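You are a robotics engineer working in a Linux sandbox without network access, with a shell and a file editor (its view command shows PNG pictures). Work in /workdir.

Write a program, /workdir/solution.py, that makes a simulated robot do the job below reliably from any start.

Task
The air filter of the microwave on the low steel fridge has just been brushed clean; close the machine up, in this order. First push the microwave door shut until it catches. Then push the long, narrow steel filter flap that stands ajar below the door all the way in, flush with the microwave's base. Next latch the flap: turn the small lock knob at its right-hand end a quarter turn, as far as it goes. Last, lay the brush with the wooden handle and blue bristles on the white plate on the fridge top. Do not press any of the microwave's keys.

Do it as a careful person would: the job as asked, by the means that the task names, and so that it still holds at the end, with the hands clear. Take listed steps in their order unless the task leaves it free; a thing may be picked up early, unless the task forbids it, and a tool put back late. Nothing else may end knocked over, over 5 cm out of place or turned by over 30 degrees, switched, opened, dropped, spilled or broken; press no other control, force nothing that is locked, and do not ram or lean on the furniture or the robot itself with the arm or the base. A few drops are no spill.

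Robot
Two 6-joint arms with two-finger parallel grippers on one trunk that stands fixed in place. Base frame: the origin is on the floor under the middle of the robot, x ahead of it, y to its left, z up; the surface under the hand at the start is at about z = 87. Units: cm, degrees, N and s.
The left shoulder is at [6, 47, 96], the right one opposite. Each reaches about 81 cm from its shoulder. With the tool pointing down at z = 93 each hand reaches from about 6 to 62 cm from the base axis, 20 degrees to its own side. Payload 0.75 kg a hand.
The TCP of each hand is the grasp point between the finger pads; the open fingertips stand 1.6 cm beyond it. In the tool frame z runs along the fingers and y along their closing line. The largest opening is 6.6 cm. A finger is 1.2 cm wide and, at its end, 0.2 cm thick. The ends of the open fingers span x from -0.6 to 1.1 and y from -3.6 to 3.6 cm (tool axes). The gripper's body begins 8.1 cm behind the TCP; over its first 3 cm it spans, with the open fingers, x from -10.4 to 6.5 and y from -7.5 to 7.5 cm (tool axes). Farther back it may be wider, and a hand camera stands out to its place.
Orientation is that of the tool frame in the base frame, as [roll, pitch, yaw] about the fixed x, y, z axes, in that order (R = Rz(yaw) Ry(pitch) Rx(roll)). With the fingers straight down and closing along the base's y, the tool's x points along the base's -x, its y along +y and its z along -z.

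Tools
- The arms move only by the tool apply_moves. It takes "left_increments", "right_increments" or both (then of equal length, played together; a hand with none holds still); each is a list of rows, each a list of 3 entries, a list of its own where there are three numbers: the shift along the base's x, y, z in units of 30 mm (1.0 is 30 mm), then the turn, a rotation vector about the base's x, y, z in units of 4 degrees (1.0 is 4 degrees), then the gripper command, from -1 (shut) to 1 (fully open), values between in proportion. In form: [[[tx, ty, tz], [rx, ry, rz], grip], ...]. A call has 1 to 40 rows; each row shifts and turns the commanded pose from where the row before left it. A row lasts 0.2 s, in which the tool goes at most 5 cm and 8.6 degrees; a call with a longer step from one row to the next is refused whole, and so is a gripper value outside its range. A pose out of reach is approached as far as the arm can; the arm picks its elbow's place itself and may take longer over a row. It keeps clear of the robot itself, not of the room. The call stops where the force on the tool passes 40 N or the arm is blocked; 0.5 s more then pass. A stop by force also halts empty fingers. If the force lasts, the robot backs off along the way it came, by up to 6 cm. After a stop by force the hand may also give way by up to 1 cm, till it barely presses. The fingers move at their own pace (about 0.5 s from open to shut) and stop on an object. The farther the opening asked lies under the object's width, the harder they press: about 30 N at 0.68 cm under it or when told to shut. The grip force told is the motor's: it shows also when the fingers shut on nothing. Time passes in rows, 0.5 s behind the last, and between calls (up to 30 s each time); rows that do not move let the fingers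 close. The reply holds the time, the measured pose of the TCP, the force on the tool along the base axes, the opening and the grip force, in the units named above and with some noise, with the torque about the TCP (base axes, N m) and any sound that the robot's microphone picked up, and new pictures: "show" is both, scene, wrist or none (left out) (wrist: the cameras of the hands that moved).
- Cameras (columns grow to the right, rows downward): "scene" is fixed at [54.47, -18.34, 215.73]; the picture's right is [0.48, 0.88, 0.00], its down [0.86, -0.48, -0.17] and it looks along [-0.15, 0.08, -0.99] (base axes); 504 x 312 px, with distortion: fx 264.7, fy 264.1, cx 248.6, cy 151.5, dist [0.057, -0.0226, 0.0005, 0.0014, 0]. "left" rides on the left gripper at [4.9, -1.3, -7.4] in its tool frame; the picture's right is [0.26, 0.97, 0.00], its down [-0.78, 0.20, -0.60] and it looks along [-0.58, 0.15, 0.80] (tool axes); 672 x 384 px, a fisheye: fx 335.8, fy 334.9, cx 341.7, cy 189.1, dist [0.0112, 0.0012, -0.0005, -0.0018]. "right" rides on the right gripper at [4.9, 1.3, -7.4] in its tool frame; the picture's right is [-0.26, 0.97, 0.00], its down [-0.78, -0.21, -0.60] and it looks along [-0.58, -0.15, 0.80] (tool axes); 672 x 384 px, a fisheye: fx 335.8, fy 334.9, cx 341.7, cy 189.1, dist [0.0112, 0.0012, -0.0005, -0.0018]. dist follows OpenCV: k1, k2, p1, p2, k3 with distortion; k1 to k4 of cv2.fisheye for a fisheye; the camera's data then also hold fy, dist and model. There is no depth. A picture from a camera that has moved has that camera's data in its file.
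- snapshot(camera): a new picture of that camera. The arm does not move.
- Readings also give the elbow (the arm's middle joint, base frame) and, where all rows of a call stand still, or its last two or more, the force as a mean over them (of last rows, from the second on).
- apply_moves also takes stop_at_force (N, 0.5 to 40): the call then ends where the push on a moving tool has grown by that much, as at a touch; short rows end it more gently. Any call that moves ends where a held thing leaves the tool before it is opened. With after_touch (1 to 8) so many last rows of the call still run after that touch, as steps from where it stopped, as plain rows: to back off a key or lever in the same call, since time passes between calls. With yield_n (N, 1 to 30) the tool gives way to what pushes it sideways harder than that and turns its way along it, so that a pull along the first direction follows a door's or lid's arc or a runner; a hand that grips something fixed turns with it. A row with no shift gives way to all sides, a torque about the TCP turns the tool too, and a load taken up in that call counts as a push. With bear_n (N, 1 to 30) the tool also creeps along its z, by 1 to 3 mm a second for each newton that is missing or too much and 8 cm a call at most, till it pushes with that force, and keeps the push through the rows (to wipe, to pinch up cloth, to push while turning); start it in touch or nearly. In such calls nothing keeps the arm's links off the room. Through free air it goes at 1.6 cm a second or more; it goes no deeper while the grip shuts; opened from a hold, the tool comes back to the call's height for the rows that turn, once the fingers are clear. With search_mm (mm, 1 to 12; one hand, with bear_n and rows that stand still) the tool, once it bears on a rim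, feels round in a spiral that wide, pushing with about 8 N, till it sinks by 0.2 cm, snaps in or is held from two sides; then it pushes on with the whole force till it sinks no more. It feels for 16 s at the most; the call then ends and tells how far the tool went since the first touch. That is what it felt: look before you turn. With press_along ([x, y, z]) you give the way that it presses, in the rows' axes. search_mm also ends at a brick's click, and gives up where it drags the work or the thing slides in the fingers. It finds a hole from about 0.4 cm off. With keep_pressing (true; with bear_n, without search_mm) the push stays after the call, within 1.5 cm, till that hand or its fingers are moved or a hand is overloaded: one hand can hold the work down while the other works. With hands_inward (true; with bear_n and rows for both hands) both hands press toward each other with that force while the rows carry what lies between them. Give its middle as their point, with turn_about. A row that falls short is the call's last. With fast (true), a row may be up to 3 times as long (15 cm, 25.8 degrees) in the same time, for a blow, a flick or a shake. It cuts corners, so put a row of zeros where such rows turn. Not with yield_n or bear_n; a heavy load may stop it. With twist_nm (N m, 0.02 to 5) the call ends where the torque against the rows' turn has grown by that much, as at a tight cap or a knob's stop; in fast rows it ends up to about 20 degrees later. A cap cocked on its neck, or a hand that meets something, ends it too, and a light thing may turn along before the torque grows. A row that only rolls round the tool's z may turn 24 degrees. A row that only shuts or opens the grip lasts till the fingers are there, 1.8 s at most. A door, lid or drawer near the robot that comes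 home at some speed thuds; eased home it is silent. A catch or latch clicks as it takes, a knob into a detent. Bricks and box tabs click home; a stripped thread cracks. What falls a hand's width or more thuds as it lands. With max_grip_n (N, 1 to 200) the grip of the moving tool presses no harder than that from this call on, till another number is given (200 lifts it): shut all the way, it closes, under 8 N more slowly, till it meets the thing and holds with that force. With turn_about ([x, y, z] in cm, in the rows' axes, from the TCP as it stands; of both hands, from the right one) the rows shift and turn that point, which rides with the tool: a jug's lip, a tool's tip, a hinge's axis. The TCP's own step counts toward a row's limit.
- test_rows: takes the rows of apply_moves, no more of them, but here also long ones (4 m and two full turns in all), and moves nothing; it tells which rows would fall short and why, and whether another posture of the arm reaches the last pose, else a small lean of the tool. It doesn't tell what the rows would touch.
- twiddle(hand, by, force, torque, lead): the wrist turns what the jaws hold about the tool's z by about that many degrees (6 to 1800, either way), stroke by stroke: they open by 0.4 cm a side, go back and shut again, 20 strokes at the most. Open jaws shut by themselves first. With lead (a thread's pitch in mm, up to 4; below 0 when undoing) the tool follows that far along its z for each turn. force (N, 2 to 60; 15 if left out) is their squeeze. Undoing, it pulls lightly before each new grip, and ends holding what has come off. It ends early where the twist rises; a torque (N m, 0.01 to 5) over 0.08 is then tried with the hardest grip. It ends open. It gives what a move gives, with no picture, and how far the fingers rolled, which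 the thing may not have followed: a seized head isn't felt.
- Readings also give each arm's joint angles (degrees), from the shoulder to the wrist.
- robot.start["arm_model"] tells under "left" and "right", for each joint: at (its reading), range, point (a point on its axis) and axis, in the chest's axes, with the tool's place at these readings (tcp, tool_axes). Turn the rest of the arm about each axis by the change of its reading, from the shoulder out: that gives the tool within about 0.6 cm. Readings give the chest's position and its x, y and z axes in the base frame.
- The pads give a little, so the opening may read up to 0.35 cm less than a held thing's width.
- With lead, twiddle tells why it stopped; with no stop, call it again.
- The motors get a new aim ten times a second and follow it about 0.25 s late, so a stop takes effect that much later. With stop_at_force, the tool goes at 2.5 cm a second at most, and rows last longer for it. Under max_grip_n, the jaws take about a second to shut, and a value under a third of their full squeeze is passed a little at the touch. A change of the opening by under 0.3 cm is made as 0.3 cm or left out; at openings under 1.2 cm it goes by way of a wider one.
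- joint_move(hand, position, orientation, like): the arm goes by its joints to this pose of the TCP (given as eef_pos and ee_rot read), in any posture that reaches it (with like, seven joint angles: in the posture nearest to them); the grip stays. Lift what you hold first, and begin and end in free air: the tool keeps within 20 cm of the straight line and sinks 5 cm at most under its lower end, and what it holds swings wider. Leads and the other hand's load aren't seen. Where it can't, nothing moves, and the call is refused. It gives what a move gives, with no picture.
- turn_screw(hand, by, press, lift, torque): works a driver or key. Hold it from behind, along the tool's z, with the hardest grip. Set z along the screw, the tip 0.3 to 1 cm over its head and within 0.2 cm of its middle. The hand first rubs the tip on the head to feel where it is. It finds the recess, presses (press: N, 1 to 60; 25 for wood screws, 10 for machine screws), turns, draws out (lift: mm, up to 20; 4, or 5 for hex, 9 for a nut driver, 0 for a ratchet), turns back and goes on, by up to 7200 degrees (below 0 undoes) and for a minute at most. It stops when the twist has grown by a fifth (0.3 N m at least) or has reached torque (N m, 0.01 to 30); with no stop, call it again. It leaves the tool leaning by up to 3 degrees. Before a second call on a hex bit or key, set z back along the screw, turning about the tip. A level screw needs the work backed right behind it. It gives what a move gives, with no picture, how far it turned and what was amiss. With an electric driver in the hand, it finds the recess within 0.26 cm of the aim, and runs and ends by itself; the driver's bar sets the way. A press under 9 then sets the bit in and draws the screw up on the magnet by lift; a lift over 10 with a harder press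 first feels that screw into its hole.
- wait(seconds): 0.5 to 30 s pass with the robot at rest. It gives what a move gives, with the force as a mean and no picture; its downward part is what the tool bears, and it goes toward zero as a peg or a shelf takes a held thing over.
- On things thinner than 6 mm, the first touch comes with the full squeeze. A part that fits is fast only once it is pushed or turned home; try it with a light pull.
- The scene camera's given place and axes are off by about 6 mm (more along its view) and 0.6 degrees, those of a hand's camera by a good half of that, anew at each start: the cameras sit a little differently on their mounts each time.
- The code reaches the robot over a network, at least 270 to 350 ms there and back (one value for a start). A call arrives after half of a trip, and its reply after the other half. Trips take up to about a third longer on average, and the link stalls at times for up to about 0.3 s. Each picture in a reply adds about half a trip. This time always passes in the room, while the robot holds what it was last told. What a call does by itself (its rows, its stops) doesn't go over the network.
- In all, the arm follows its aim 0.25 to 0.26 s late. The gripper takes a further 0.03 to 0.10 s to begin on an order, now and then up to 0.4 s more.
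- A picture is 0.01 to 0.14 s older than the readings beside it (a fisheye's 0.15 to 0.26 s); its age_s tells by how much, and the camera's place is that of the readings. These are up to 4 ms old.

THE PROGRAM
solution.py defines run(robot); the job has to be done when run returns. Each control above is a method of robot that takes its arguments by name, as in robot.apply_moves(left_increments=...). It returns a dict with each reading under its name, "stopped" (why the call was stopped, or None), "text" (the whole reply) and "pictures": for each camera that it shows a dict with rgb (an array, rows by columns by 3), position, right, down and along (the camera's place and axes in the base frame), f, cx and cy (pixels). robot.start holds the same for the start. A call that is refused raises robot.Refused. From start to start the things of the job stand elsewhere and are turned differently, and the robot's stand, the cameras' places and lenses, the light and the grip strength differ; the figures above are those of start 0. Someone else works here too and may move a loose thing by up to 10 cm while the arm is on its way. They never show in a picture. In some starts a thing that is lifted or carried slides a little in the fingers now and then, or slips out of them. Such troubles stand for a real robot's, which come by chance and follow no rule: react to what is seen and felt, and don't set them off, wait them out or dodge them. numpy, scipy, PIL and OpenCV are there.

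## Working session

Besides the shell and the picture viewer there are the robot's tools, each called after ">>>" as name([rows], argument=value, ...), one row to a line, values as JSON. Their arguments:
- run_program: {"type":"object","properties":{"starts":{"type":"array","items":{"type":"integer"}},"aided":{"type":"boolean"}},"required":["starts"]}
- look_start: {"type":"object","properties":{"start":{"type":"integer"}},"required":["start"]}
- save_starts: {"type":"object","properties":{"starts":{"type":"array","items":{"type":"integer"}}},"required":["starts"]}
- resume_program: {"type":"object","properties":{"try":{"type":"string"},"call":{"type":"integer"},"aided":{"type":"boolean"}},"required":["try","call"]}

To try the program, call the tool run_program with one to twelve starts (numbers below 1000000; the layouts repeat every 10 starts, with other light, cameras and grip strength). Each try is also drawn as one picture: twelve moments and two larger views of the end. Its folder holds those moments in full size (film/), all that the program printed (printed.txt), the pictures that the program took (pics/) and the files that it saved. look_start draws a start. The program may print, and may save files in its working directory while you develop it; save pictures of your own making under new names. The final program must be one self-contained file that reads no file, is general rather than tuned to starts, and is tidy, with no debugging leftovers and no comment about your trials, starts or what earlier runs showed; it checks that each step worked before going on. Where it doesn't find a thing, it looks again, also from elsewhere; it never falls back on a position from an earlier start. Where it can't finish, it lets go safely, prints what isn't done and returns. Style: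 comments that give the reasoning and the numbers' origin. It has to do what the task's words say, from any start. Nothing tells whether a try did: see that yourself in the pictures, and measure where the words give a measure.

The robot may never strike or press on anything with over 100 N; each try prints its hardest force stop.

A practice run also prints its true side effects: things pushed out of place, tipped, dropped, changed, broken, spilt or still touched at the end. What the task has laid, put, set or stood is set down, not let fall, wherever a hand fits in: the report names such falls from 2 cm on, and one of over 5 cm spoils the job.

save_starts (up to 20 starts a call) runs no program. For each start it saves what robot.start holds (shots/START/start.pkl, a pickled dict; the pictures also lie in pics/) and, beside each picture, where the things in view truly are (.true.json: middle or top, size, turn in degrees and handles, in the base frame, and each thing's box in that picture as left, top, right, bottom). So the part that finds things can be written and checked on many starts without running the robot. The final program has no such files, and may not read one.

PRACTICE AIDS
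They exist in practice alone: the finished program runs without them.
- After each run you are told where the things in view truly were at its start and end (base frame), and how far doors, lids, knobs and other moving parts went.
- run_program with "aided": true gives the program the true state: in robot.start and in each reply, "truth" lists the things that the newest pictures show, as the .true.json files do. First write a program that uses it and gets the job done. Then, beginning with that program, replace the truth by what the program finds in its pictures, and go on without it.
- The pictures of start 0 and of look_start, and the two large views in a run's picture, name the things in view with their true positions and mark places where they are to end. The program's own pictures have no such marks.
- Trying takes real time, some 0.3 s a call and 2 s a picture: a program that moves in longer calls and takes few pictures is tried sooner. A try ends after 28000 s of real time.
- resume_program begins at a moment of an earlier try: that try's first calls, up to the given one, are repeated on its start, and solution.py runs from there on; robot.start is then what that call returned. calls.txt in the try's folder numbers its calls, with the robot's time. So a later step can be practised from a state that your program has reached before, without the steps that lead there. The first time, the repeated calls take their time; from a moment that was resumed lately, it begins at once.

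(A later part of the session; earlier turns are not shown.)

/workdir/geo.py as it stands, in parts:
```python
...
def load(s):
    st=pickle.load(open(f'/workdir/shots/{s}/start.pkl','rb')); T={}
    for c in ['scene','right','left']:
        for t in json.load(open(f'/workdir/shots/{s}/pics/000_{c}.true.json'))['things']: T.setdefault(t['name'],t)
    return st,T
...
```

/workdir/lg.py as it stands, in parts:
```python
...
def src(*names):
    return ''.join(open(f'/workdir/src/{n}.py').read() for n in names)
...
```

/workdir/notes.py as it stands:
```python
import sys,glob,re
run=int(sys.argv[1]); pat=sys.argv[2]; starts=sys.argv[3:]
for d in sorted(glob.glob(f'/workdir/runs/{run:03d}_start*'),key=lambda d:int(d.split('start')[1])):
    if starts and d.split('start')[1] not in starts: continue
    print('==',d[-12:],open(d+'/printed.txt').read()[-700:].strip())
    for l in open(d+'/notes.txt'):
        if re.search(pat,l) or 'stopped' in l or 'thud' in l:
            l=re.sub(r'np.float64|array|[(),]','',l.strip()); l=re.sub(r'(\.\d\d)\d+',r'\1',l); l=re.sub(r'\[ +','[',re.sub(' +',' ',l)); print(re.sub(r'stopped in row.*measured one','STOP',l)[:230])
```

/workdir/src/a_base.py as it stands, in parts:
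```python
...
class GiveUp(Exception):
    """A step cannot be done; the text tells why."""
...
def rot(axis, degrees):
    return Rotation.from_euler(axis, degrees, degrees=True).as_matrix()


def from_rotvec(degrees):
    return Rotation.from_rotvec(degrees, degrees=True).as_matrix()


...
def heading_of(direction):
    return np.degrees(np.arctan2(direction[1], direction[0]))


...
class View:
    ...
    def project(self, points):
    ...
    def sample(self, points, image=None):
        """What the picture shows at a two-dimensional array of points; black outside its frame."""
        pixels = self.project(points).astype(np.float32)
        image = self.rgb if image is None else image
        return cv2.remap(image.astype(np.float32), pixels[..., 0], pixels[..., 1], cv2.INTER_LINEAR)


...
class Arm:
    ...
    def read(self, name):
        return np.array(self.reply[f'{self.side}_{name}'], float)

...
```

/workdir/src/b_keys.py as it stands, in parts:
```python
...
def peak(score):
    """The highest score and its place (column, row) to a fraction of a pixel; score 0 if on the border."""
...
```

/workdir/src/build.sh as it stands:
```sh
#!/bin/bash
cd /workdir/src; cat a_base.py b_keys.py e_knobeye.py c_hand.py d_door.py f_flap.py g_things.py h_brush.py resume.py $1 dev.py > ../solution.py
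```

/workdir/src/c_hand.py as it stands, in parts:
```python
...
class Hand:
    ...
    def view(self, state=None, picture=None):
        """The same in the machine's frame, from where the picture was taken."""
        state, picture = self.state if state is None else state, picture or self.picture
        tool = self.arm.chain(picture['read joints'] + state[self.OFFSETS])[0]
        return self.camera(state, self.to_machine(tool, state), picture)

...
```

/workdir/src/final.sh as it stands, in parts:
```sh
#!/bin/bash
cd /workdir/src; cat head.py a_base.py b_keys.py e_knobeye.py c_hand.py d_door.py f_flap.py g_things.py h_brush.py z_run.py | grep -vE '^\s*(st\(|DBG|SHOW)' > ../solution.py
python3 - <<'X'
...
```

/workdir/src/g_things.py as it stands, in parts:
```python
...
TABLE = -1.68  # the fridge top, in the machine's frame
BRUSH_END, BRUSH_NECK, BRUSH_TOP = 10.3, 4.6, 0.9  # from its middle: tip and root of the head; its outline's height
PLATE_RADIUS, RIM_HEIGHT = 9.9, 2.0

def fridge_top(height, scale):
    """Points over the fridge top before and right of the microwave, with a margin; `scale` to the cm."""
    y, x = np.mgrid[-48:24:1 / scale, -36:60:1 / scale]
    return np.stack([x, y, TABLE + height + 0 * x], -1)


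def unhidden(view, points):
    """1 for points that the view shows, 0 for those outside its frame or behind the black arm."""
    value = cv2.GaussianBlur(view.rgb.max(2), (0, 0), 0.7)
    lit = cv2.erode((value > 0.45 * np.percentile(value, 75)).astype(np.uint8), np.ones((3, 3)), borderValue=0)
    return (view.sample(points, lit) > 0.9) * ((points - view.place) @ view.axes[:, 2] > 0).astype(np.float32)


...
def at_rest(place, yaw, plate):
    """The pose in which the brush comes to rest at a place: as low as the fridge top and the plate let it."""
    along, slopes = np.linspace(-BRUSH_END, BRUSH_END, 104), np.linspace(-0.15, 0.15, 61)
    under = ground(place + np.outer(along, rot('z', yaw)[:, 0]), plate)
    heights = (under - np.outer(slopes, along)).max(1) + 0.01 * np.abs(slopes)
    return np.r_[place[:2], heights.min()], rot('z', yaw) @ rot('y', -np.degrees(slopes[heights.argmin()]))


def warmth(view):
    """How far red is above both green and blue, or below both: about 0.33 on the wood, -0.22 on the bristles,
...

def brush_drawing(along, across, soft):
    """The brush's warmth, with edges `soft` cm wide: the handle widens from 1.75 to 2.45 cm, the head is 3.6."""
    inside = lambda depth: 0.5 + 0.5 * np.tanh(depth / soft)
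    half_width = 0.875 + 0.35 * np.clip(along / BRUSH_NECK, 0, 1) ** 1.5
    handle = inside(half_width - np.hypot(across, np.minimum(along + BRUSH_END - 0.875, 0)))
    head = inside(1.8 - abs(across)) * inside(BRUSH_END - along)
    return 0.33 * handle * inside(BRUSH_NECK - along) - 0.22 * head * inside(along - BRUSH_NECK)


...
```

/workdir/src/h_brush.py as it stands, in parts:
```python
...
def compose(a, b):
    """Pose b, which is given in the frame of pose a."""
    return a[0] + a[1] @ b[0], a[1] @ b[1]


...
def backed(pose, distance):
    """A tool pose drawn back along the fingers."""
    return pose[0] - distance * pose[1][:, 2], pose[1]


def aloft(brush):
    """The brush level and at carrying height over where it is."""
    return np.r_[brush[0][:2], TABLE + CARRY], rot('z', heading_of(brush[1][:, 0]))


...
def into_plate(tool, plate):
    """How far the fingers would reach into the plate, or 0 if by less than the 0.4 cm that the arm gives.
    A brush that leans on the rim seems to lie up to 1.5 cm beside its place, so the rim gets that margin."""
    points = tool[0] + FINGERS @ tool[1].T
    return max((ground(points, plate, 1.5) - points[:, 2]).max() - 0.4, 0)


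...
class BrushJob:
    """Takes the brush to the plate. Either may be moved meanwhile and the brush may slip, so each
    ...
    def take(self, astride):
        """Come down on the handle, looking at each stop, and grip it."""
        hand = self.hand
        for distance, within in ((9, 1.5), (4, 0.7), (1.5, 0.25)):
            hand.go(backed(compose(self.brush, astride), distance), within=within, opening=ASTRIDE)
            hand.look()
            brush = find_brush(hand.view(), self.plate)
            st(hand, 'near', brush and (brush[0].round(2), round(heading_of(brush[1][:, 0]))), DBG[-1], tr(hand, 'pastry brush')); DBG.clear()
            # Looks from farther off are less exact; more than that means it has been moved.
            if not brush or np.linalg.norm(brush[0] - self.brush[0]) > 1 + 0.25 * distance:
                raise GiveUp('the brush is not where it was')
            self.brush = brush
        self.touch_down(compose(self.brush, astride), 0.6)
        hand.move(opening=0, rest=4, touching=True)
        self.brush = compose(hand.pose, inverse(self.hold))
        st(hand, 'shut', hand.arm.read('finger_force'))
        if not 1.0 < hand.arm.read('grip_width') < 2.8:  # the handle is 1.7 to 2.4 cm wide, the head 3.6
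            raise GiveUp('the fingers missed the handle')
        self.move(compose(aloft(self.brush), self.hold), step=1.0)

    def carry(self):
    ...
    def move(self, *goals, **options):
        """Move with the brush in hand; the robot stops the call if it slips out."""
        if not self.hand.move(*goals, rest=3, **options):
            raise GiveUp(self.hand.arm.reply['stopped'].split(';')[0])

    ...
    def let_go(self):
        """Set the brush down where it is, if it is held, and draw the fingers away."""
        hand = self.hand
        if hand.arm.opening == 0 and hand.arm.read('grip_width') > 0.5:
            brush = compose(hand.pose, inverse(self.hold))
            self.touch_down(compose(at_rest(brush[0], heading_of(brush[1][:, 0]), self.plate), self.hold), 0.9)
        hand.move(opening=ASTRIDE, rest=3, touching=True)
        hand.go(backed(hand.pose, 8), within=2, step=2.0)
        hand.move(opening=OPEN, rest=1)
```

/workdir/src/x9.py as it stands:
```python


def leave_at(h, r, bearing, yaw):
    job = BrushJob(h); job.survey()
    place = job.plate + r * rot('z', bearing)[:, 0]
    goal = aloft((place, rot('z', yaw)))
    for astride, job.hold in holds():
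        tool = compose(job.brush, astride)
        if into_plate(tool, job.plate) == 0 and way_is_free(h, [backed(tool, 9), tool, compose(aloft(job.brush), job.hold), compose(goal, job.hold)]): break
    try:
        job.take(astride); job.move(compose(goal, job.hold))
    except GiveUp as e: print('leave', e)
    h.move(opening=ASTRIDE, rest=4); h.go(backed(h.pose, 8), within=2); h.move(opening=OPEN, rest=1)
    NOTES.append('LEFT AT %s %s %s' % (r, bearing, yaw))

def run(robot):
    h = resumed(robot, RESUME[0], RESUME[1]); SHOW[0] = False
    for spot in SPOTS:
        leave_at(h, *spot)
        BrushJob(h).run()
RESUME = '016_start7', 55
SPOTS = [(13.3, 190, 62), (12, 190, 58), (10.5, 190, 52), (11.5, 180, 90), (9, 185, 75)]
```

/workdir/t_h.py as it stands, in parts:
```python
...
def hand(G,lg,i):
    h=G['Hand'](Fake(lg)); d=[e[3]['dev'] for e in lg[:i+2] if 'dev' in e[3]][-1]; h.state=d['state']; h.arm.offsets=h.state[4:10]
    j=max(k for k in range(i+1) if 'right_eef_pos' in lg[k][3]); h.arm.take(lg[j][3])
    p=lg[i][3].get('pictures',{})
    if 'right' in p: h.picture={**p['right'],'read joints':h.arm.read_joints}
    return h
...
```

```bash
cd /workdir; python3 - <<'E'
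from PIL import Image
d='/workdir/runs/019_start7/pics/'
im=Image.new('RGB',(1344,768))
for k,f in enumerate(['099','107','129','132']): im.paste(Image.open(d+f+'_right.png').convert('RGB'),(k%2*672,k//2*384))
im.save('/workdir/pics/p19.png')
E
python3 - <<'E'
import pickle
lg=pickle.load(open('/workdir/runs/019_start7/log.pkl','rb'))
for i in (2,21,47):
    for e in lg[i-1:i+2]:
        t=e[3].get('truth',[]); t=t['things'] if isinstance(t,dict) else t
        for x in t:
            if x['name']=='pastry brush': print(i,x)
E
```

```text
2 {'name': 'pastry brush', 'centre': [44.3, -30.7, 87.6], 'size': [20.6, 3.6, 1.1], 'yaw': 74.0, 'tilt': 0, 'foot_top_z': [87.0, 88.1], 'handles': [[43.2, -34.4, 87.5]]}
2 {'name': 'pastry brush', 'centre': [44.3, -30.7, 87.6], 'size': [20.6, 3.6, 1.1], 'yaw': 74.0, 'tilt': 0, 'foot_top_z': [87.0, 88.1], 'handles': [[43.2, -34.4, 87.5]]}
2 {'name': 'pastry brush', 'centre': [44.3, -30.7, 87.6], 'size': [20.6, 3.6, 1.1], 'yaw': 74.0, 'tilt': 0, 'foot_top_z': [87.0, 88.1], 'handles': [[43.2, -34.4, 87.5]]}
21 {'name': 'pastry brush', 'centre': [49.9, -29.9, 88.4], 'size': [20.6, 3.6, 1.1], 'yaw': 61.0, 'tilt': 48, 'foot_top_z': [86.1, 90.7], 'handles': [[48.1, -33.3, 88.2]]}
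21 {'name': 'pastry brush', 'centre': [49.9, -29.9, 88.4], 'size': [20.6, 3.6, 1.1], 'yaw': 61.0, 'tilt': 48, 'foot_top_z': [86.1, 90.7], 'handles': [[48.1, -33.3, 88.2]]}
21 {'name': 'pastry brush', 'centre': [49.9, -29.9, 88.4], 'size': [20.6, 3.6, 1.1], 'yaw': 61.0, 'tilt': 48, 'foot_top_z': [86.1, 90.7], 'handles': [[48.1, -33.3, 88.2]]}
47 {'name': 'pastry brush', 'centre': [49.9, -29.8, 88.5], 'size': [20.6, 3.6, 1.1], 'yaw': 61.0, 'tilt': 90, 'foot_top_z': [86.0, 91.0], 'handles': [[48.1, -33.2, 88.2]]}
47 {'name': 'pastry brush', 'centre': [49.9, -29.8, 88.5], 'size': [20.6, 3.6, 1.1], 'yaw': 61.0, 'tilt': 90, 'foot_top_z': [86.0, 91.0], 'handles': [[48.1, -33.2, 88.2]]}
47 {'name': 'pastry brush', 'centre': [49.9, -29.8, 88.5], 'size': [20.6, 3.6, 1.1], 'yaw': 61.0, 'tilt': 90, 'foot_top_z': [86.0, 91.0], 'handles': [[48.1, -33.2, 88.2]]}
```

View /workdir/pics/p19.png

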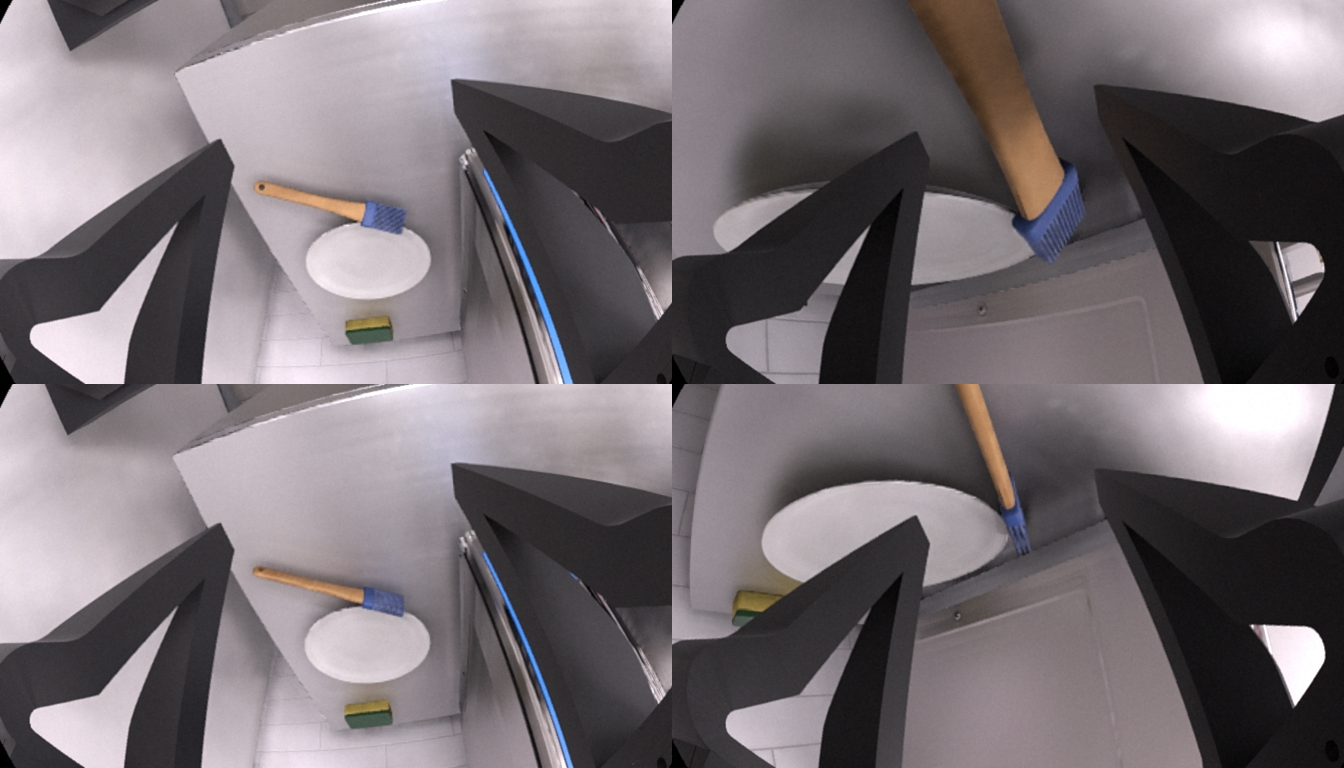

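```bash
cd /workdir; cat lg.py; cp src/g_things.py src/g_old.py; cd src; python3 - <<'E'
s=open('g_things.py').read()
a=s.index('def brush_drawing('); 
new='''def brush_drawing(along, across, soft, flat=1.0, edge=0.0):
    """The brush's warmth, with edges `soft` cm wide, where so much shows of its flat side and of its edge.
    The handle widens from 1.75 to 2.45 cm and is 0.8 thick; the head is 3.6 by 1.1."""
    inside = lambda depth: 0.5 + 0.5 * np.tanh(depth / soft)
    half_width = flat * (0.875 + 0.35 * np.clip(along / BRUSH_NECK, 0, 1) ** 1.5) + edge * 0.4
    handle = inside(half_width - np.hypot(across, np.minimum(along + BRUSH_END - 0.875, 0)))
    head = inside(flat * 1.8 + edge * 0.55 - abs(across)) * inside(BRUSH_END - along)
    return 0.33 * handle * inside(BRUSH_NECK - along) - 0.22 * head * inside(along - BRUSH_NECK)


def fit_brush(view, brush, spread, roll=0):
    """The pose near a guess that suits the picture best, and how well it does (1 at best, 0 if mostly hidden).

    `spread` tells how far the guess may be off along the brush's axes (cm), and about them (degrees).
    `roll` turns the brush about its length, and is no part of its pose.
    """
    warm, (across, along) = warmth(view), np.mgrid[-3:3:0.1, -12:12:0.2]
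    pose = lambda x: (brush[0] + brush[1] @ (x * spread)[:3], brush[1] @ from_rotvec((x * spread)[3:]))
    points = lambda x: pose(x)[0] + np.stack([along, across, BRUSH_TOP + 0 * along], -1) @ pose(x)[1].T
    seen = lambda x: map_coordinates(warm, view.project(points(x)[known]).T[::-1], order=1, mode='nearest')
    sight = (view.place - brush[0]) @ brush[1]
    _, edge, flat = np.abs(sight @ rot('x', roll) / sight[2])
    x = np.zeros(6)
    for soft in (0.4, 0.15):
        known, drawing = unhidden(view, points(x)) > 0, brush_drawing(along, across, soft, flat, edge)
        if (drawing[known] ** 2).sum() < 0.25 * (drawing ** 2).sum():
            return brush, 0.0
        misses = lambda x: np.r_[seen(x) - drawing[known], 0.3 * x]
        x = least_squares(misses, x, loss='soft_l1', f_scale=0.1, max_nfev=25).x
    quality = np.corrcoef(seen(x), drawing[known])[0, 1]
    DBG.append(('fit', roll, np.round(x * spread, 1), round(float(quality), 2)))
    return pose(x), quality


def match_brush(view, height):
    """Roughly the likeliest place and axes for a brush that lies `height` over the fridge top."""
    scale, reach, matches = 2, 13, []
    v, u = np.mgrid[-reach * scale:reach * scale + 1, -reach * scale:reach * scale + 1] / scale
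    grid = fridge_top(height + BRUSH_TOP, scale)
    known = unhidden(view, grid)
    warm = view.sample(grid, warmth(view)) * known
    for yaw in range(0, 360, 6):
        along, across, _ = np.moveaxis(np.stack([u, v, 0 * u], -1) @ rot('z', yaw), -1, 0)
        drawing, window = brush_drawing(along, across, 0.35), (abs(along) < 12.3) & (abs(across) < 3.5)
        match, seen, there = (cv2.matchTemplate(a, np.float32(b), cv2.TM_CCORR)
                              for a, b in ((warm, drawing), (known, drawing ** 2), (warm ** 2, window)))
        # The sum of squares that the brush explains, less half of what is left unexplained around it.
        # From afar its colours blur to as little as half their strength.
        strength = np.clip(match / (seen + 1e-3), 0.5, 1)
        matches.append((*peak(1.5 * strength * (2 * match - strength * seen) - 0.5 * there), yaw))
    _, place, yaw = max(matches, key=lambda m: m[0])
    return grid[0, 0] + np.r_[place / scale + reach, -BRUSH_TOP], rot('z', yaw)


def find_brush(view, plate):
    """The pose of the brush where it lies, on the fridge top or on the plate, or None."""
    spread, found = [3, 3, 0, 0, 0, 20], []
    for height in (0, RIM_HEIGHT):
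        brush = match_brush(view, height)
        for _ in range(2):  # where it lies decides its height, and its height where it seems to lie
            brush, quality = fit_brush(view, at_rest(brush[0], heading_of(brush[1][:, 0]), plate), spread)
        found.append((brush, quality))
    # After a slip it may lean on the rim or stand on its edge. The head's width then raises its middle
    # by 0.85 cm and slants it by 3.5 degrees. That is rare, so it has to suit the picture clearly better.
    place, axes = match_brush(view, 0.85)
    for roll in (50, -50, 90):
        brush, quality = fit_brush(view, (place, axes @ rot('y', -3.5)), spread, roll)
        found.append((brush, quality - 0.02))
    brush, quality = max(found, key=lambda f: f[1])
    DBG.append(('brush', [round(float(f[1]), 2) for f in found]))
    return brush if quality > 0.8 else None
DBG = []
'''
open('g_things.py','w').write(s[:a]+new)
E
cd ..; cat > t_roll.py <<'E'
import pickle,glob,sys,time,numpy as np
from lg import src
np.set_printoptions(precision=2,suppress=True,linewidth=170)
def build(g,top=None):
    G={}; exec(src('a_base','b_keys','e_knobeye','c_hand','d_door','f_flap',g,'h_brush'),G)
    if top is not None: G['BRUSH_TOP']=top
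    return G
class R: pass
def things(r):
    t=r.get('truth',[]); return t['things'] if isinstance(t,dict) else t
def T(r,n):
    for t in things(r):
        if t['name']==n: return t
def cases(G,runs,tags):
    for d in runs:
        lg=pickle.load(open(d+'/log.pkl','rb')); r=R(); r.start=lg[0][3]; h=G['Hand'](r)
        O=np.array(T(r.start,'air filter flap')['pivot'])-[2.6,51.3,-1.68]; plate=np.r_[T(r.start,'side plate')['centre'][:2],87]-O
        for i,e in enumerate(lg):
            dv=e[3].get('dev')
            if dv and dv['tag'] in tags and 'right' in e[3].get('pictures',{}) and T(e[3],'pastry brush'):
                h.state=dv['state']; h.arm.offsets=h.state[h.OFFSETS]; h.arm.take(e[3]); h.picture={**e[3]['pictures']['right'],'read joints':h.arm.read_joints}
                t=T(e[3],'pastry brush'); yield d[-11:],i,dv['tag'],h,h.view(),plate,np.array(t['centre'])-O,t
if __name__=='__main__':
    g,top=sys.argv[1],float(sys.argv[2]); G=build(g,top); rot=G['rot']; E={}
    runs=[d for p in sys.argv[3].split(',') for d in sorted(glob.glob(f'runs/{p}*'))]
    for d,i,tag,h,v,plate,c,t in cases(G,runs,('survey','near')):
        G['DBG'].clear(); t0=time.time(); b=G['find_brush'](v,plate); q=G['DBG'][-1][1]
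        if b is None: print(d,i,tag,'NONE',q); continue
        err=(b[0]+[0,0,.55]-c)@rot('z',t['yaw']); dy=(G['heading_of'](b[1][:,0])-t['yaw']+180)%360-180
        if t['tilt']>25 or np.argmax(q)>1 or len(sys.argv)>4: print(d,i,tag,'tilt',t['tilt'],err,round(dy),q,round(time.time()-t0,1))
        if t['tilt']<=25: E.setdefault(tag,[]).append(np.r_[err,dy,np.max(q)])
    for k,e in E.items(): e=np.array(e); print(g,top,k,len(e),'mean',e.mean(0),'sd',e.std(0),'min q',e[:,4].min())
E
export OMP_NUM_THREADS=1; (python3 t_roll.py g_old 0.9 014,016 > /tmp/a; python3 t_roll.py g_things 0.55 019 | head -12 > /tmp/c) & python3 t_roll.py g_things 0.55 014,016 > /tmp/b; wait; cat /tmp/a /tmp/b /tmp/c
```

```text
import sys,pickle,glob,numpy as np,cv2
sys.path.insert(0,'/workdir/src'); sys.path.insert(0,'/workdir')
from PIL import Image
np.set_printoptions(precision=2,suppress=True,linewidth=190)
def LG(run,s=''): return pickle.load(open(sorted(glob.glob(f'/workdir/runs/{int(run):03d}_start{s or (0 if s==0 else "*")}/log.pkl'))[0],'rb'))
def grid(ims,cols,out='/workdir/pics/a.png'):
    h=max(i.shape[0] for i in ims); w=max(i.shape[1] for i in ims); M=np.zeros((h*((len(ims)+cols-1)//cols),w*cols,3),np.uint8)
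    for k,i in enumerate(ims):
        if i.ndim==2: i=np.dstack([i]*3)
        M[(k//cols)*h:(k//cols)*h+i.shape[0],(k%cols)*w:(k%cols)*w+i.shape[1]]=np.clip(i,0,255)
    Image.fromarray(M).save(out)
class Fake:
    def __init__(s,lg): s.start=lg[0][3]
def src(*names):
    return ''.join(open(f'/workdir/src/{n}.py').read() for n in names)
def hand_at(G,lg,i):
    "Hand as it was at log entry i (needs a dev mark at or before i)"
    h=G['Hand'](Fake(lg)); h.arm.reply=lg[i][3]; h.picture=lg[i][3]['pictures'].get('right')
    d=[e[3]['dev'] for e in lg[:i+1] if 'dev' in e[3]][-1]; h.state=d['state'].copy(); h.mount_shift=d['shift']; h.cov=d['cov']; h.fixed_at=h.arm.pose; return h
def truth(r,name):
    for t in r.get('truth',[]):
        if t['name']==name: return t
g_old 0.9 survey 24 mean [-0.19  0.   -0.01  0.07  0.97] sd [0.17 0.2  0.06 0.48 0.01] min q 0.95
g_old 0.9 near 42 mean [-0.1  -0.04 -0.05 -0.23  0.96] sd [0.25 0.31 0.   0.39 0.01] min q 0.94
016_start15 100 survey tilt 2 [-1.47  0.55 -0.78] 0 [0.94, 0.94, 0.93, 0.79, 0.95] 1.8
g_things 0.55 survey 24 mean [-0.19  0.01 -0.03  0.09  0.96] sd [0.43 0.22 0.18 0.5  0.02] min q 0.94
g_things 0.55 near 42 mean [ 0.18 -0.06 -0.05 -0.31  0.96] sd [0.76 0.3  0.   0.43 0.01] min q 0.94
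/019_start7 22 survey tilt 48 [-0.11  0.17  0.38] 4 [0.96, 0.98, 0.67, 0.96, 0.95] 1.7
/019_start7 25 near tilt 48 [ 2.67 -0.5  -0.85] 0 [0.89, 0.89, 0.89, 0.88, 0.76] 2.4
/019_start7 27 near tilt 48 [ 0.27 -0.52  0.08] 0 [0.87, 0.87, 0.86, 0.85, 0.77] 2.7
/019_start7 29 near tilt 48 [ 1.9  -0.55 -0.07] -1 [0.84, 0.84, 0.84, 0.85, 0.78] 2.9
/019_start7 48 survey tilt 90 [-0.14 -0.02  0.34] 3 [0.95, 0.95, 0.74, 0.92, 0.94] 1.9
/019_start7 51 near tilt 90 [ 2.35 -0.51 -0.13] 0 [0.75, 0.77, 0.81, 0.78, 0.94] 1.9
/019_start7 56 survey tilt 90 [-0.11 -0.01  0.34] 3 [0.95, 0.95, 0.73, 0.92, 0.94] 2.2
/019_start7 59 near tilt 90 [ 2.41 -0.51 -0.13] 0 [0.76, 0.77, 0.81, 0.78, 0.94] 1.7
/019_start7 64 survey tilt 90 [-0.08  0.01  0.33] 4 [0.95, 0.95, 0.74, 0.93, 0.95] 2.0
/019_start7 67 near tilt 90 [ 2.41 -0.53 -0.13] 0 [0.75, 0.81, 0.81, 0.78, 0.94] 1.6
/019_start7 72 survey tilt 90 [ 0.28 -1.09 -0.95] -3 [0.95, 0.95, 0.74, 0.93, 0.95] 1.8
/019_start7 75 near tilt 90 [ 2.43 -0.54 -0.13] 0 [0.76, 0.76, 0.81, 0.78, 0.94] 1.9
```

```bash
cd /workdir/src; python3 - <<'E'
def sub(p,*pairs):
    s=open(p).read()
    for a,b in pairs:
        assert s.count(a)==1,(p,a,s.count(a))
        s=s.replace(a,b)
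    open(p,'w').write(s)
s=open('g_things.py').read()
old=s[s.index('def brush_drawing('):s.index('def fit_brush(')]
sub('g_things.py',
(old,'''def brush_drawing(along, across, soft, eye=(0, 0, 1e3), roll=0):
    """The brush's warmth at places in the level plane through its axis, as seen from `eye`, with edges
    `soft` cm wide. `roll` turns the brush about its axis."""
    scale, corner = 20, np.array([-14, -5])  # the canvas has room for slanting views
    canvas = np.zeros(-2 * scale * corner[::-1], np.float32)
    pieces = sorted(zip(BRUSH_SECTIONS, BRUSH_SECTIONS[1:]), key=lambda ends: -abs(np.clip(eye[0], *np.array(ends)[:, 0]) - eye[0]))
    for ends in pieces:
        points = np.array([(x, i * width / 2, j * thickness / 2) for x, width, thickness in ends
                           for i, j in product((-1, 1), repeat=2)]) @ rot('x', roll).T
        points += (eye - points) * (points[:, 2] / (points[:, 2] - eye[2]))[:, None]
        outline = cv2.convexHull(np.round((points[:, :2] - corner) * scale).astype(np.int32))
        cv2.fillConvexPoly(canvas, outline, 0.33 if ends[0][0] < BRUSH_NECK else -0.22)
    canvas = cv2.GaussianBlur(canvas, (0, 0), 0.8 * soft * scale)
    return map_coordinates(canvas, [(across - corner[1]) * scale, (along - corner[0]) * scale], order=1)


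'''),
('''BRUSH_END, BRUSH_NECK, BRUSH_TOP = 10.3, 4.6, 0.9  # from its middle: tip and root of the head; its outline's height
''','''BRUSH_END, BRUSH_NECK, BRUSH_AXIS = 10.3, 4.6, 0.55  # from its middle: tip and root of the head; its axis' height
# Its cross-sections from the handle's end on: place, width and thickness.
BRUSH_SECTIONS = [(-BRUSH_END, 0.7, 0.8), (-9.7, 1.7, 0.8), (1, 1.75, 0.8), (BRUSH_NECK, 2.4, 0.8),
                  (BRUSH_NECK, 3.6, 1.1), (BRUSH_END, 3.6, 0.8)]
'''),
('''    sight = (view.place - brush[0]) @ brush[1]
    _, edge, flat = np.abs(sight @ rot('x', roll) / sight[2])
''',''),
('''        known, drawing = unhidden(view, points(x)) > 0, brush_drawing(along, across, soft, flat, edge)
''','''        eye = (view.place - pose(x)[0]) @ pose(x)[1] - [0, 0, BRUSH_AXIS]
        known, drawing = unhidden(view, points(x)) > 0, brush_drawing(along, across, soft, eye, roll)
'''))
s=open('g_things.py').read().replace('BRUSH_TOP','BRUSH_AXIS'); open('g_things.py','w').write(s)
E
cd ..; export OMP_NUM_THREADS=1; python3 t_roll.py g_things 0.55 019 | head -12 > /tmp/c & python3 t_roll.py g_things 0.55 014,016 > /tmp/b; wait; cat /tmp/b /tmp/c
```

```text
g_things 0.55 survey 24 mean [-0.14 -0.03 -0.02  0.05  0.97] sd [0.16 0.17 0.06 0.52 0.01] min q 0.95
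g_things 0.55 near 42 mean [-0.12 -0.06 -0.05 -0.29  0.96] sd [0.14 0.32 0.   0.4  0.01] min q 0.94
/019_start7 22 survey tilt 48 [-0.21  0.2   0.39] 4 [0.97, 0.98, 0.67, 0.96, 0.95] 1.8
/019_start7 25 near tilt 48 [ 0.22 -0.4  -0.07] 1 [0.9, 0.9, 0.87, 0.95, 0.76] 2.1
/019_start7 27 near tilt 48 [ 0.29 -0.43 -0.11] 1 [0.85, 0.89, 0.84, 0.95, 0.76] 2.4
/019_start7 29 near tilt 48 [ 0.51 -0.44 -0.14] 1 [0.8, 0.84, 0.8, 0.95, 0.61] 2.4
/019_start7 48 survey tilt 90 [-0.24 -0.02  0.34] 3 [0.95, 0.95, 0.75, 0.93, 0.95] 1.9
/019_start7 51 near tilt 90 [ 0.47 -0.44 -0.24] 1 [0.75, 0.76, 0.85, 0.78, 0.96] 1.8
/019_start7 56 survey tilt 90 [-0.23 -0.    0.34] 3 [0.95, 0.95, 0.75, 0.93, 0.95] 2.0
/019_start7 59 near tilt 90 [ 0.52 -0.45 -0.24] 1 [0.74, 0.75, 0.84, 0.75, 0.96] 2.0
/019_start7 64 survey tilt 90 [-0.19  0.02  0.34] 3 [0.95, 0.95, 0.75, 0.93, 0.95] 2.0
/019_start7 67 near tilt 90 [ 0.55 -0.46 -0.24] 1 [0.74, 0.76, 0.84, 0.76, 0.96] 1.8
/019_start7 72 survey tilt 90 [-0.22  0.06  0.34] 3 [0.95, 0.95, 0.75, 0.93, 0.95] 2.0
/019_start7 75 near tilt 90 [ 0.59 -0.47 -0.24] 1 [0.75, 0.76, 0.85, 0.76, 0.96] 1.8
```

```bash
cd /workdir/src; python3 - <<'E'
def sub(p,*pairs):
    s=open(p).read()
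    for a,b in pairs:
        assert s.count(a)==1,(p,a,s.count(a))
        s=s.replace(a,b)
    open(p,'w').write(s)
sub('g_things.py',
('''    pieces = sorted(zip(BRUSH_SECTIONS, BRUSH_SECTIONS[1:]), key=lambda ends: -abs(np.clip(eye[0], *np.array(ends)[:, 0]) - eye[0]))
    for ends in pieces:
''','''    pieces = np.stack([BRUSH_SECTIONS[:-1], BRUSH_SECTIONS[1:]], 1)
    for ends in sorted(pieces, key=lambda ends: -abs(ends[:, 0].mean() - eye[0])):  # near pieces hide far ones
'''),
("0.33 if ends[0][0] < BRUSH_NECK else -0.22","0.33 if ends[0, 0] < BRUSH_NECK else -0.22"))
sub('h_brush.py',
('''        if not 1.0 < hand.arm.read('grip_width') < 2.8:  # the handle is 1.7 to 2.4 cm wide, the head 3.6
            raise GiveUp('the fingers missed the handle')
        self.move(compose(aloft(self.brush), self.hold), step=1.0)
''','''        # The handle is 0.8 cm thick and 1.7 to 2.4 wide; the head is 3.6 wide.
        if not 0.4 < hand.arm.read('grip_width') < 2.8:
            raise GiveUp('the fingers missed the handle')
        if hand.arm.read('grip_width') < 1.2:
            self.tip_over()
            raise GiveUp('the brush stood on its edge')
        self.move(compose(aloft(self.brush), self.hold), step=1.0)

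    def tip_over(self):
        """Lay a brush flat that is held on its edge, away from the plate. It topples from 20 degrees on;
        leaning by 30, the lower finger needs 1 cm of lift to open in."""
        away = np.sign((self.brush[0] - self.plate) @ self.brush[1][:, 1])
        leaning = compose(self.brush, (np.array([0, 1.5 * away, 1]), rot('x', -30 * away)))
        self.move(compose(leaning, self.hold), step=1.0)
        self.hand.move(opening=3.5, rest=3, touching=True)
        self.hand.move(backed(self.hand.pose, 3), step=1.0)
'''),
("hand.arm.read('grip_width') > 0.5:","hand.arm.read('grip_width') > 0.4:"),
('''    A brush that leans on the rim seems to lie up to 1.5 cm beside its place, so the rim gets that margin."""''','''    Plate, brush and fingers are each placed to about 0.5 cm, so the rim gets 1.5 cm of margin."""'''),
)
E
cd ..; cat > t_held.py <<'E'
from t_roll import *
from geo import load
G=build(sys.argv[1]); rot=G['rot']
runs=[d for p in ('014','016') for d in sorted(glob.glob(f'runs/{p}*'))]
E=[]
for d,i,tag,h,v,plate,c,t in cases(G,runs,('held',)):
    lg=None
    tool=h.pose; z=tool[1][:,2]; pitch=np.degrees(np.arcsin(-z[2])); hd=G['heading_of'](z)
    flip=abs((hd-t['yaw']+180)%360-180)>90
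    exp=(tool[0]+tool[1]@G['LOW_TIP'],rot('z',hd+180*flip))
    b,q=G['fit_brush'](v,exp,[1,.3,.3,0,8,4]); err=(b[0]+[0,0,.55]-c)@rot('z',t['yaw'])
    E.append(np.r_[err,(G['heading_of'](b[1][:,0])-t['yaw']+180)%360-180,np.degrees(np.arcsin(b[1][2,0])),t['tilt'],q])
E=np.array(E); print(sys.argv[1],len(E),'mean',E.mean(0),'sd',E.std(0),'min q',E[:,-1].min(),'max pitch',abs(E[:,4]).max())
out=[]
for s in range(20):
    st,T_=load(s); pv=T_['air filter flap']['pivot'] if 'air filter flap' in T_ else None
    if pv is None: continue
    O=np.array([pv[0]-2.6,pv[1]-51.3,88.68]); c=G['View'](st['pictures']['scene']); v=G['View'](st['pictures']['scene'],c.place-O,c.axes)
    p=G['find_plate'](v); b=G['find_brush'](v,p) if p is not None else None
    out.append('-' if b is None else '%.1f/%.2f'%(np.linalg.norm((b[0]+O-T_['pastry brush']['centre'])[:2]),np.max(G['DBG'][-1][1])))
print(*out)
E
export OMP_NUM_THREADS=1; python3 t_held.py g_old > /tmp/a & python3 t_held.py g_things > /tmp/b; wait; cat /tmp/a /tmp/b
```

```text
g_old 31 mean [-0.07 -0.05  0.02 -0.28 -0.65  0.87  0.95] sd [0.62 0.23 0.12 0.76 1.16 0.79 0.02] min q 0.9135101634029951 max pitch 3.616444292450449
1.0/0.93 1.2/0.95 0.6/0.94 1.2/0.95 1.5/0.93 1.8/0.97 1.4/0.95 1.0/0.95 1.1/0.94 1.4/0.94 0.6/0.95 1.2/0.97 1.1/0.94 1.7/0.95 1.3/0.94 0.3/0.97 0.9/0.96 0.8/0.97 0.7/0.96 0.6/0.92
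g_things 31 mean [ 0.04 -0.04 -0.03 -0.4  -1.14  0.87  0.96] sd [0.6  0.22 0.19 0.7  1.96 0.79 0.02] min q 0.9221598023098293 max pitch 3.9347824537538982
0.9/0.93 1.2/0.95 0.6/0.94 1.2/0.94 1.5/0.93 1.7/0.96 1.4/0.95 1.0/0.95 1.2/0.93 1.4/0.93 0.7/0.95 1.2/0.97 1.1/0.93 1.8/0.95 1.3/0.94 0.3/0.97 0.9/0.95 0.8/0.97 0.8/0.96 0.6/0.91
```

```bash
cd /workdir/src; python3 - <<'E'
s=open('x9.py').read()
s=s.replace("        BrushJob(h).run()\n","        try: BrushJob(h).run()\n        except GiveUp as e: print('GAVE UP', spot, e); return\n        print('done', spot)\n")
open('x9.py','w').write(s)
E
./build.sh x9.py
```

```text
(no output)
```

>>> resume_program(try="016_start7", call=55, aided=true)

```text
start 7: the program ran to its end; ended at 303 s after 103 calls; force stops 0; side effects: none; picture: runs/020_start7/film.png
truly, at the start (base frame, cm): microwave door middle [37.5, 20.7, 107.2], turned to 20.0 degrees (shut 0.0, open 105.0); air filter flap middle [39.8, 15.0, 88.6], turned to 15.0 degrees (shut 0.0, open 60.0); filter lock knob middle [32.8, -9.1, 88.7], turned to 90.0 degrees (shut 0.0, open 90.0); pastry brush middle [44.3, -30.7, 87.6], turned 74.0 degrees; side plate middle [63.4, -27.6, 88.0], turned 71.0 degrees; number two key middle [44.0, -9.7, 113.1], slid to -0.0 (shut 0.0, open 0.2); number four key middle [44.0, -9.7, 109.6], slid to -0.0 (shut 0.0, open 0.2); number six key middle [44.0, -9.7, 106.1], slid to -0.0 (shut 0.0, open 0.2); number eight key middle [44.0, -9.7, 102.5], slid to -0.0 (shut 0.0, open 0.2); number zero key middle [44.0, -9.7, 99.0], slid to -0.0 (shut 0.0, open 0.2); ten more seconds key middle [44.0, -8.6, 96.2], slid to -0.0 (shut 0.0, open 0.2); chicken wing flat middle [55.9, 16.8, 96.3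], turned -66.0 degrees
truly, at the end (base frame, cm): microwave door middle [44.9, 19.4, 107.2], turned to 0.0 degrees (shut 0.0, open 105.0); air filter flap middle [46.6, 14.2, 88.6], turned to 0.0 degrees (shut 0.0, open 60.0); filter lock knob middle [46.1, -11.0, 88.6], turned to -0.0 degrees (shut 0.0, open 90.0); pastry brush middle [62.4, -27.9, 90.2], turned 19.0 degrees; side plate middle [63.7, -27.5, 88.0], turned 71.0 degrees; number two key middle [44.0, -9.7, 113.1], slid to -0.0 (shut 0.0, open 0.2); number four key middle [44.0, -9.7, 109.6], slid to -0.0 (shut 0.0, open 0.2); number one key middle [44.0, -7.4, 113.1], slid to -0.0 (shut 0.0, open 0.2); number six key middle [44.0, -9.7, 106.1], slid to -0.0 (shut 0.0, open 0.2); number three key middle [44.0, -7.4, 109.6], slid to -0.0 (shut 0.0, open 0.2); defrost key middle [44.0, -5.2, 113.8], slid to -0.0 (shut 0.0, open 0.2); half power key middle [44.0, -5.2, 111.8], slid to -0.0 (shut 0.0, open 0.2); number five key middle [44.0, -7.4, 106.1], slid to -0.0 (shut 0.0, open 0.2); medium power key middle [44.0, -5.2, 109.7], slid to -0.0 (shut 0.0, open 0.2); number eight key middle [44.0, -9.7, 102.5], slid to -0.0 (shut 0.0, open 0.2); full power key middle [44.0, -5.2, 107.7], slid to -0.0 (shut 0.0, open 0.2)
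truly, parts that move: microwave door turns from 0 (shut) to 105 (open) degrees: 20 at the start, 0 to 20 on the way, 0 at the end; air filter flap turns from 0 (shut) to 60 (open) degrees: 15 at the start, 0 to 15 on the way, 0 at the end; filter lock knob turns from 0 (shut) to 90 (open) degrees: 90 at the start, -0 to 90 on the way, -0 at the end; number two key slides from 0 (shut) to 2 (open) mm: -0 at the start, -0 to -0 on the way, -0 at the end; number four key slides from 0 (shut) to 2 (open) mm: -0 at the start, -0 to -0 on the way, -0 at the end; number six key slides from 0 (shut) to 2 (open) mm: -0 at the start, -0 to -0 on the way, -0 at the end; number eight key slides from 0 (shut) to 2 (open) mm: -0 at the start, -0 to -0 on the way, -0 at the end; number zero key slides from 0 (shut) to 2 (open) mm: -0 at the start, -0 to -0 on the way, -0 at the end
leave stopped in row 3 (right hand): the held thing left the tool
done (13.3, 190, 62)
leave the right arm cannot get to [ 64. -27.  93.]
done (12, 190, 58)
leave the right arm cannot get to [ 64. -27.  93.]
done (10.5, 190, 52)
leave the right arm cannot get to [ 64. -27.  93.]
done (11.5, 180, 90)
leave the right arm cannot get to [ 64. -27.  93.]
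done (9, 185, 75)
```

```bash
cd /workdir; cat > brief.py <<'E'
import sys,glob,re
d=glob.glob(f'/workdir/runs/{int(sys.argv[1]):03d}_*')[0]
for l in open(d+'/notes.txt'):
    l=re.sub(r'np.float64|array|[(),]','',l.strip()); l=re.sub(r'(\.\d)\d+',r'\1',l); l=re.sub(r'\[ +','[',re.sub(' +',' ',l))
    if 'LEFT' in l: print(l)
    elif ' survey ' in l: print(' ',l.split()[0],'survey',re.sub(r"\[.plate.*?\]\]",'|',l.split('survey')[1]).split(' F ')[0])
    elif re.search(' hold | shut ',l): print('   ',re.sub(r' F \[.*?\]','',l))
    elif 'stopped' in l or 'thud' in l: print('   ',l[:20],l[-120:])
E
python3 brief.py 20
```

```text
  2 survey  [0.4 -20. -1.6] [19.5 -16.7 -1.6] | [0.4 -19.8 -1.1] 74.0 0 [19.5 -16.7 -0.7] 71.0 0
    15 shut 22.7 1.9
LEFT AT 13.3 190 62
  22 survey  [6.8 -19.9 -1.6] [19.7 -16.7 -1.6] | [6.1 -19.6 -0.3] 65.0 41 [19.5 -16.7 -0.7] 71.0 0
    23 hold 60 0 -3 6.5
    36 shut 25.0 1.3
  58 survey  [20.7 -17.6 -0.8] [19.9 -16.7 -1.6] | [18.5 -17. 1.5] 19.0 89 [19.8 -16.6 -0.7] 71.0 0
  61 survey  [20.9 -17.5 -0.8] [19.9 -16.6 -1.6] | [18.5 -17. 1.5] 19.0 89 [19.8 -16.6 -0.7] 71.0 0
LEFT AT 12 190 58
  69 survey  [20.7 -17.5 -0.8] [19.9 -16.6 -1.6] | [18.5 -17. 1.5] 19.0 89 [19.8 -16.6 -0.7] 71.0 0
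  72 survey  [20.8 -17.5 -0.8] [19.9 -16.6 -1.6] | [18.5 -17. 1.5] 19.0 89 [19.8 -16.6 -0.7] 71.0 0
LEFT AT 10.5 190 52
  80 survey  [20.7 -17.5 -0.8] [19.8 -16.6 -1.6] | [18.5 -17. 1.5] 19.0 89 [19.8 -16.6 -0.7] 71.0 0
  83 survey  [20.8 -17.6 -0.8] [19.9 -16.7 -1.6] | [18.5 -17. 1.5] 19.0 89 [19.8 -16.6 -0.7] 71.0 0
LEFT AT 11.5 180 90
  91 survey  [20.7 -17.5 -0.8] [19.9 -16.6 -1.6] | [18.5 -17. 1.5] 19.0 89 [19.8 -16.6 -0.7] 71.0 0
  94 survey  [20.6 -17.5 -0.8] [19.8 -16.6 -1.6] | [18.5 -17. 1.5] 19.0 89 [19.8 -16.6 -0.7] 71.0 0
LEFT AT 9 185 75
  102 survey  [20.7 -17.5 -0.8] [19.8 -16.6 -1.6] | [18.5 -17. 1.5] 19.0 89 [19.8 -16.6 -0.7] 71.0 0
```

```bash
cd /workdir; python3 notes.py 20 'held|near|shut| h ' | sed -n '20,46p' | cut -c1-190; python3 - <<'E'
import pickle
lg=pickle.load(open('/workdir/runs/020_start7/log.pkl','rb'))
print([(i,e[3].get('right_grip_width')) for i,e in enumerate(lg) if 34<=i<=52])
E
```

```text
27 near [6.39 -19.79 -0.96] 66 'brush' [0.9 0.9 0.82 0.94 0.67] [6.1 -19.6 -0.3] 65.0 41 F [1 -1 6] 4.99
29 near [6.51 -19.59 -0.99] 65 'brush' [0.86 0.89 0.82 0.93 0.57] [6.1 -19.6 -0.3] 65.0 41 F [-11 -1 2] 4.99
30 h 0.6 [0.12 0.12 0.15] F [-7 -2 4] 4.99
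31 h 0.3 [0.03 0.01 0.01] F [1 1 4] 4.99
32 h 0.0 [-0.13 0.02 0.05] F [1 0 4] 4.99
33 h -0.3 [-0.03 -0.07 0.02] F [2 0 6] 4.99
34 h -0.6 [-0.03 -0.02 0.13] F [-13 -1 2] 4.99
36 shut 25.0 F [6 0 -1] 1.36
38 held [6.58 -19.67 2.41] [6.7 -19.51 2.62] ['fit' 0 [0.2 -0. 0.2 -0. -3.9 2.2] 0.88] [6.2 -19.5 3.5] 65.0 42 F [2 0 -8] 1.36
41 held [12.15 -18.41 2.49] [12.22 -18.34 2.51] ['fit' 0 [0.1 -0. 0. 0. -2.1 0.8] 0.88] [11.7 -18.3 3.4] 46.0 51 F [-7 -3 2] 1.26
44 held [18.63 -17.14 2.28] [18.65 -17.13 2.29] ['fit' 0 [0. 0. 0. -0. 0.2 0.2] 0.87] [18.2 -17.1 3.2] 20.0 51 F [-8 -3 2] 1.26
46 h 0.9 [0.07 -0.05 0.03] F [0 1 6] 1.22
47 h 0.6 [0.06 -0.06 0.01] F [2 0 6] 1.23
48 h 0.3 [0.03 -0.01 -0.06] F [2 2 6] 0.74
49 h 0.0 [0.03 0.06 -0.02] F [2 0 6] 0.74
50 h -0.3 [0.05 0.13 0.03] F [-17 -7 0] 0.74
51 h -0.6 [0.14 0.11 0.06] F [8 4 10] 0.74
52 h -0.9 [0.15 0.1 0.35] F [10 4 12] 0.74
64 near [18.11 -17.21 -0.83] -160 'brush' [0.72 0.72 0.79 0.76 0.95] [18.5 -17. 1.5] 19.0 89 F [-13 -2 0] 4.99
75 near [18.22 -17.19 -0.84] -160 'brush' [0.72 0.73 0.79 0.76 0.95] [18.5 -17. 1.5] 19.0 89 F [-13 -4 -1] 4.99
86 near [18.4 -17.08 -0.86] -160 'brush' [0.67 0.72 0.79 0.75 0.95] [18.5 -17. 1.5] 19.0 89 F [-15 -3 -1] 4.99
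97 near [18.45 -17.05 -0.86] -160 'brush' [0.67 0.72 0.8 0.76 0.96] [18.5 -17. 1.5] 19.0 89 F [-14 -2 0] 4.99
[(34, 4.99), (35, 4.99), (36, 1.36), (37, 1.36), (38, 1.36), (39, None), (40, 1.26), (41, 1.26), (42, None), (43, 1.26), (44, 1.26), (45, None), (46, 1.22), (47, 1.23), (48, 0.74), (49, 0.74), (50, 0.74), (51, 0.74), (52, 0.74)]
```

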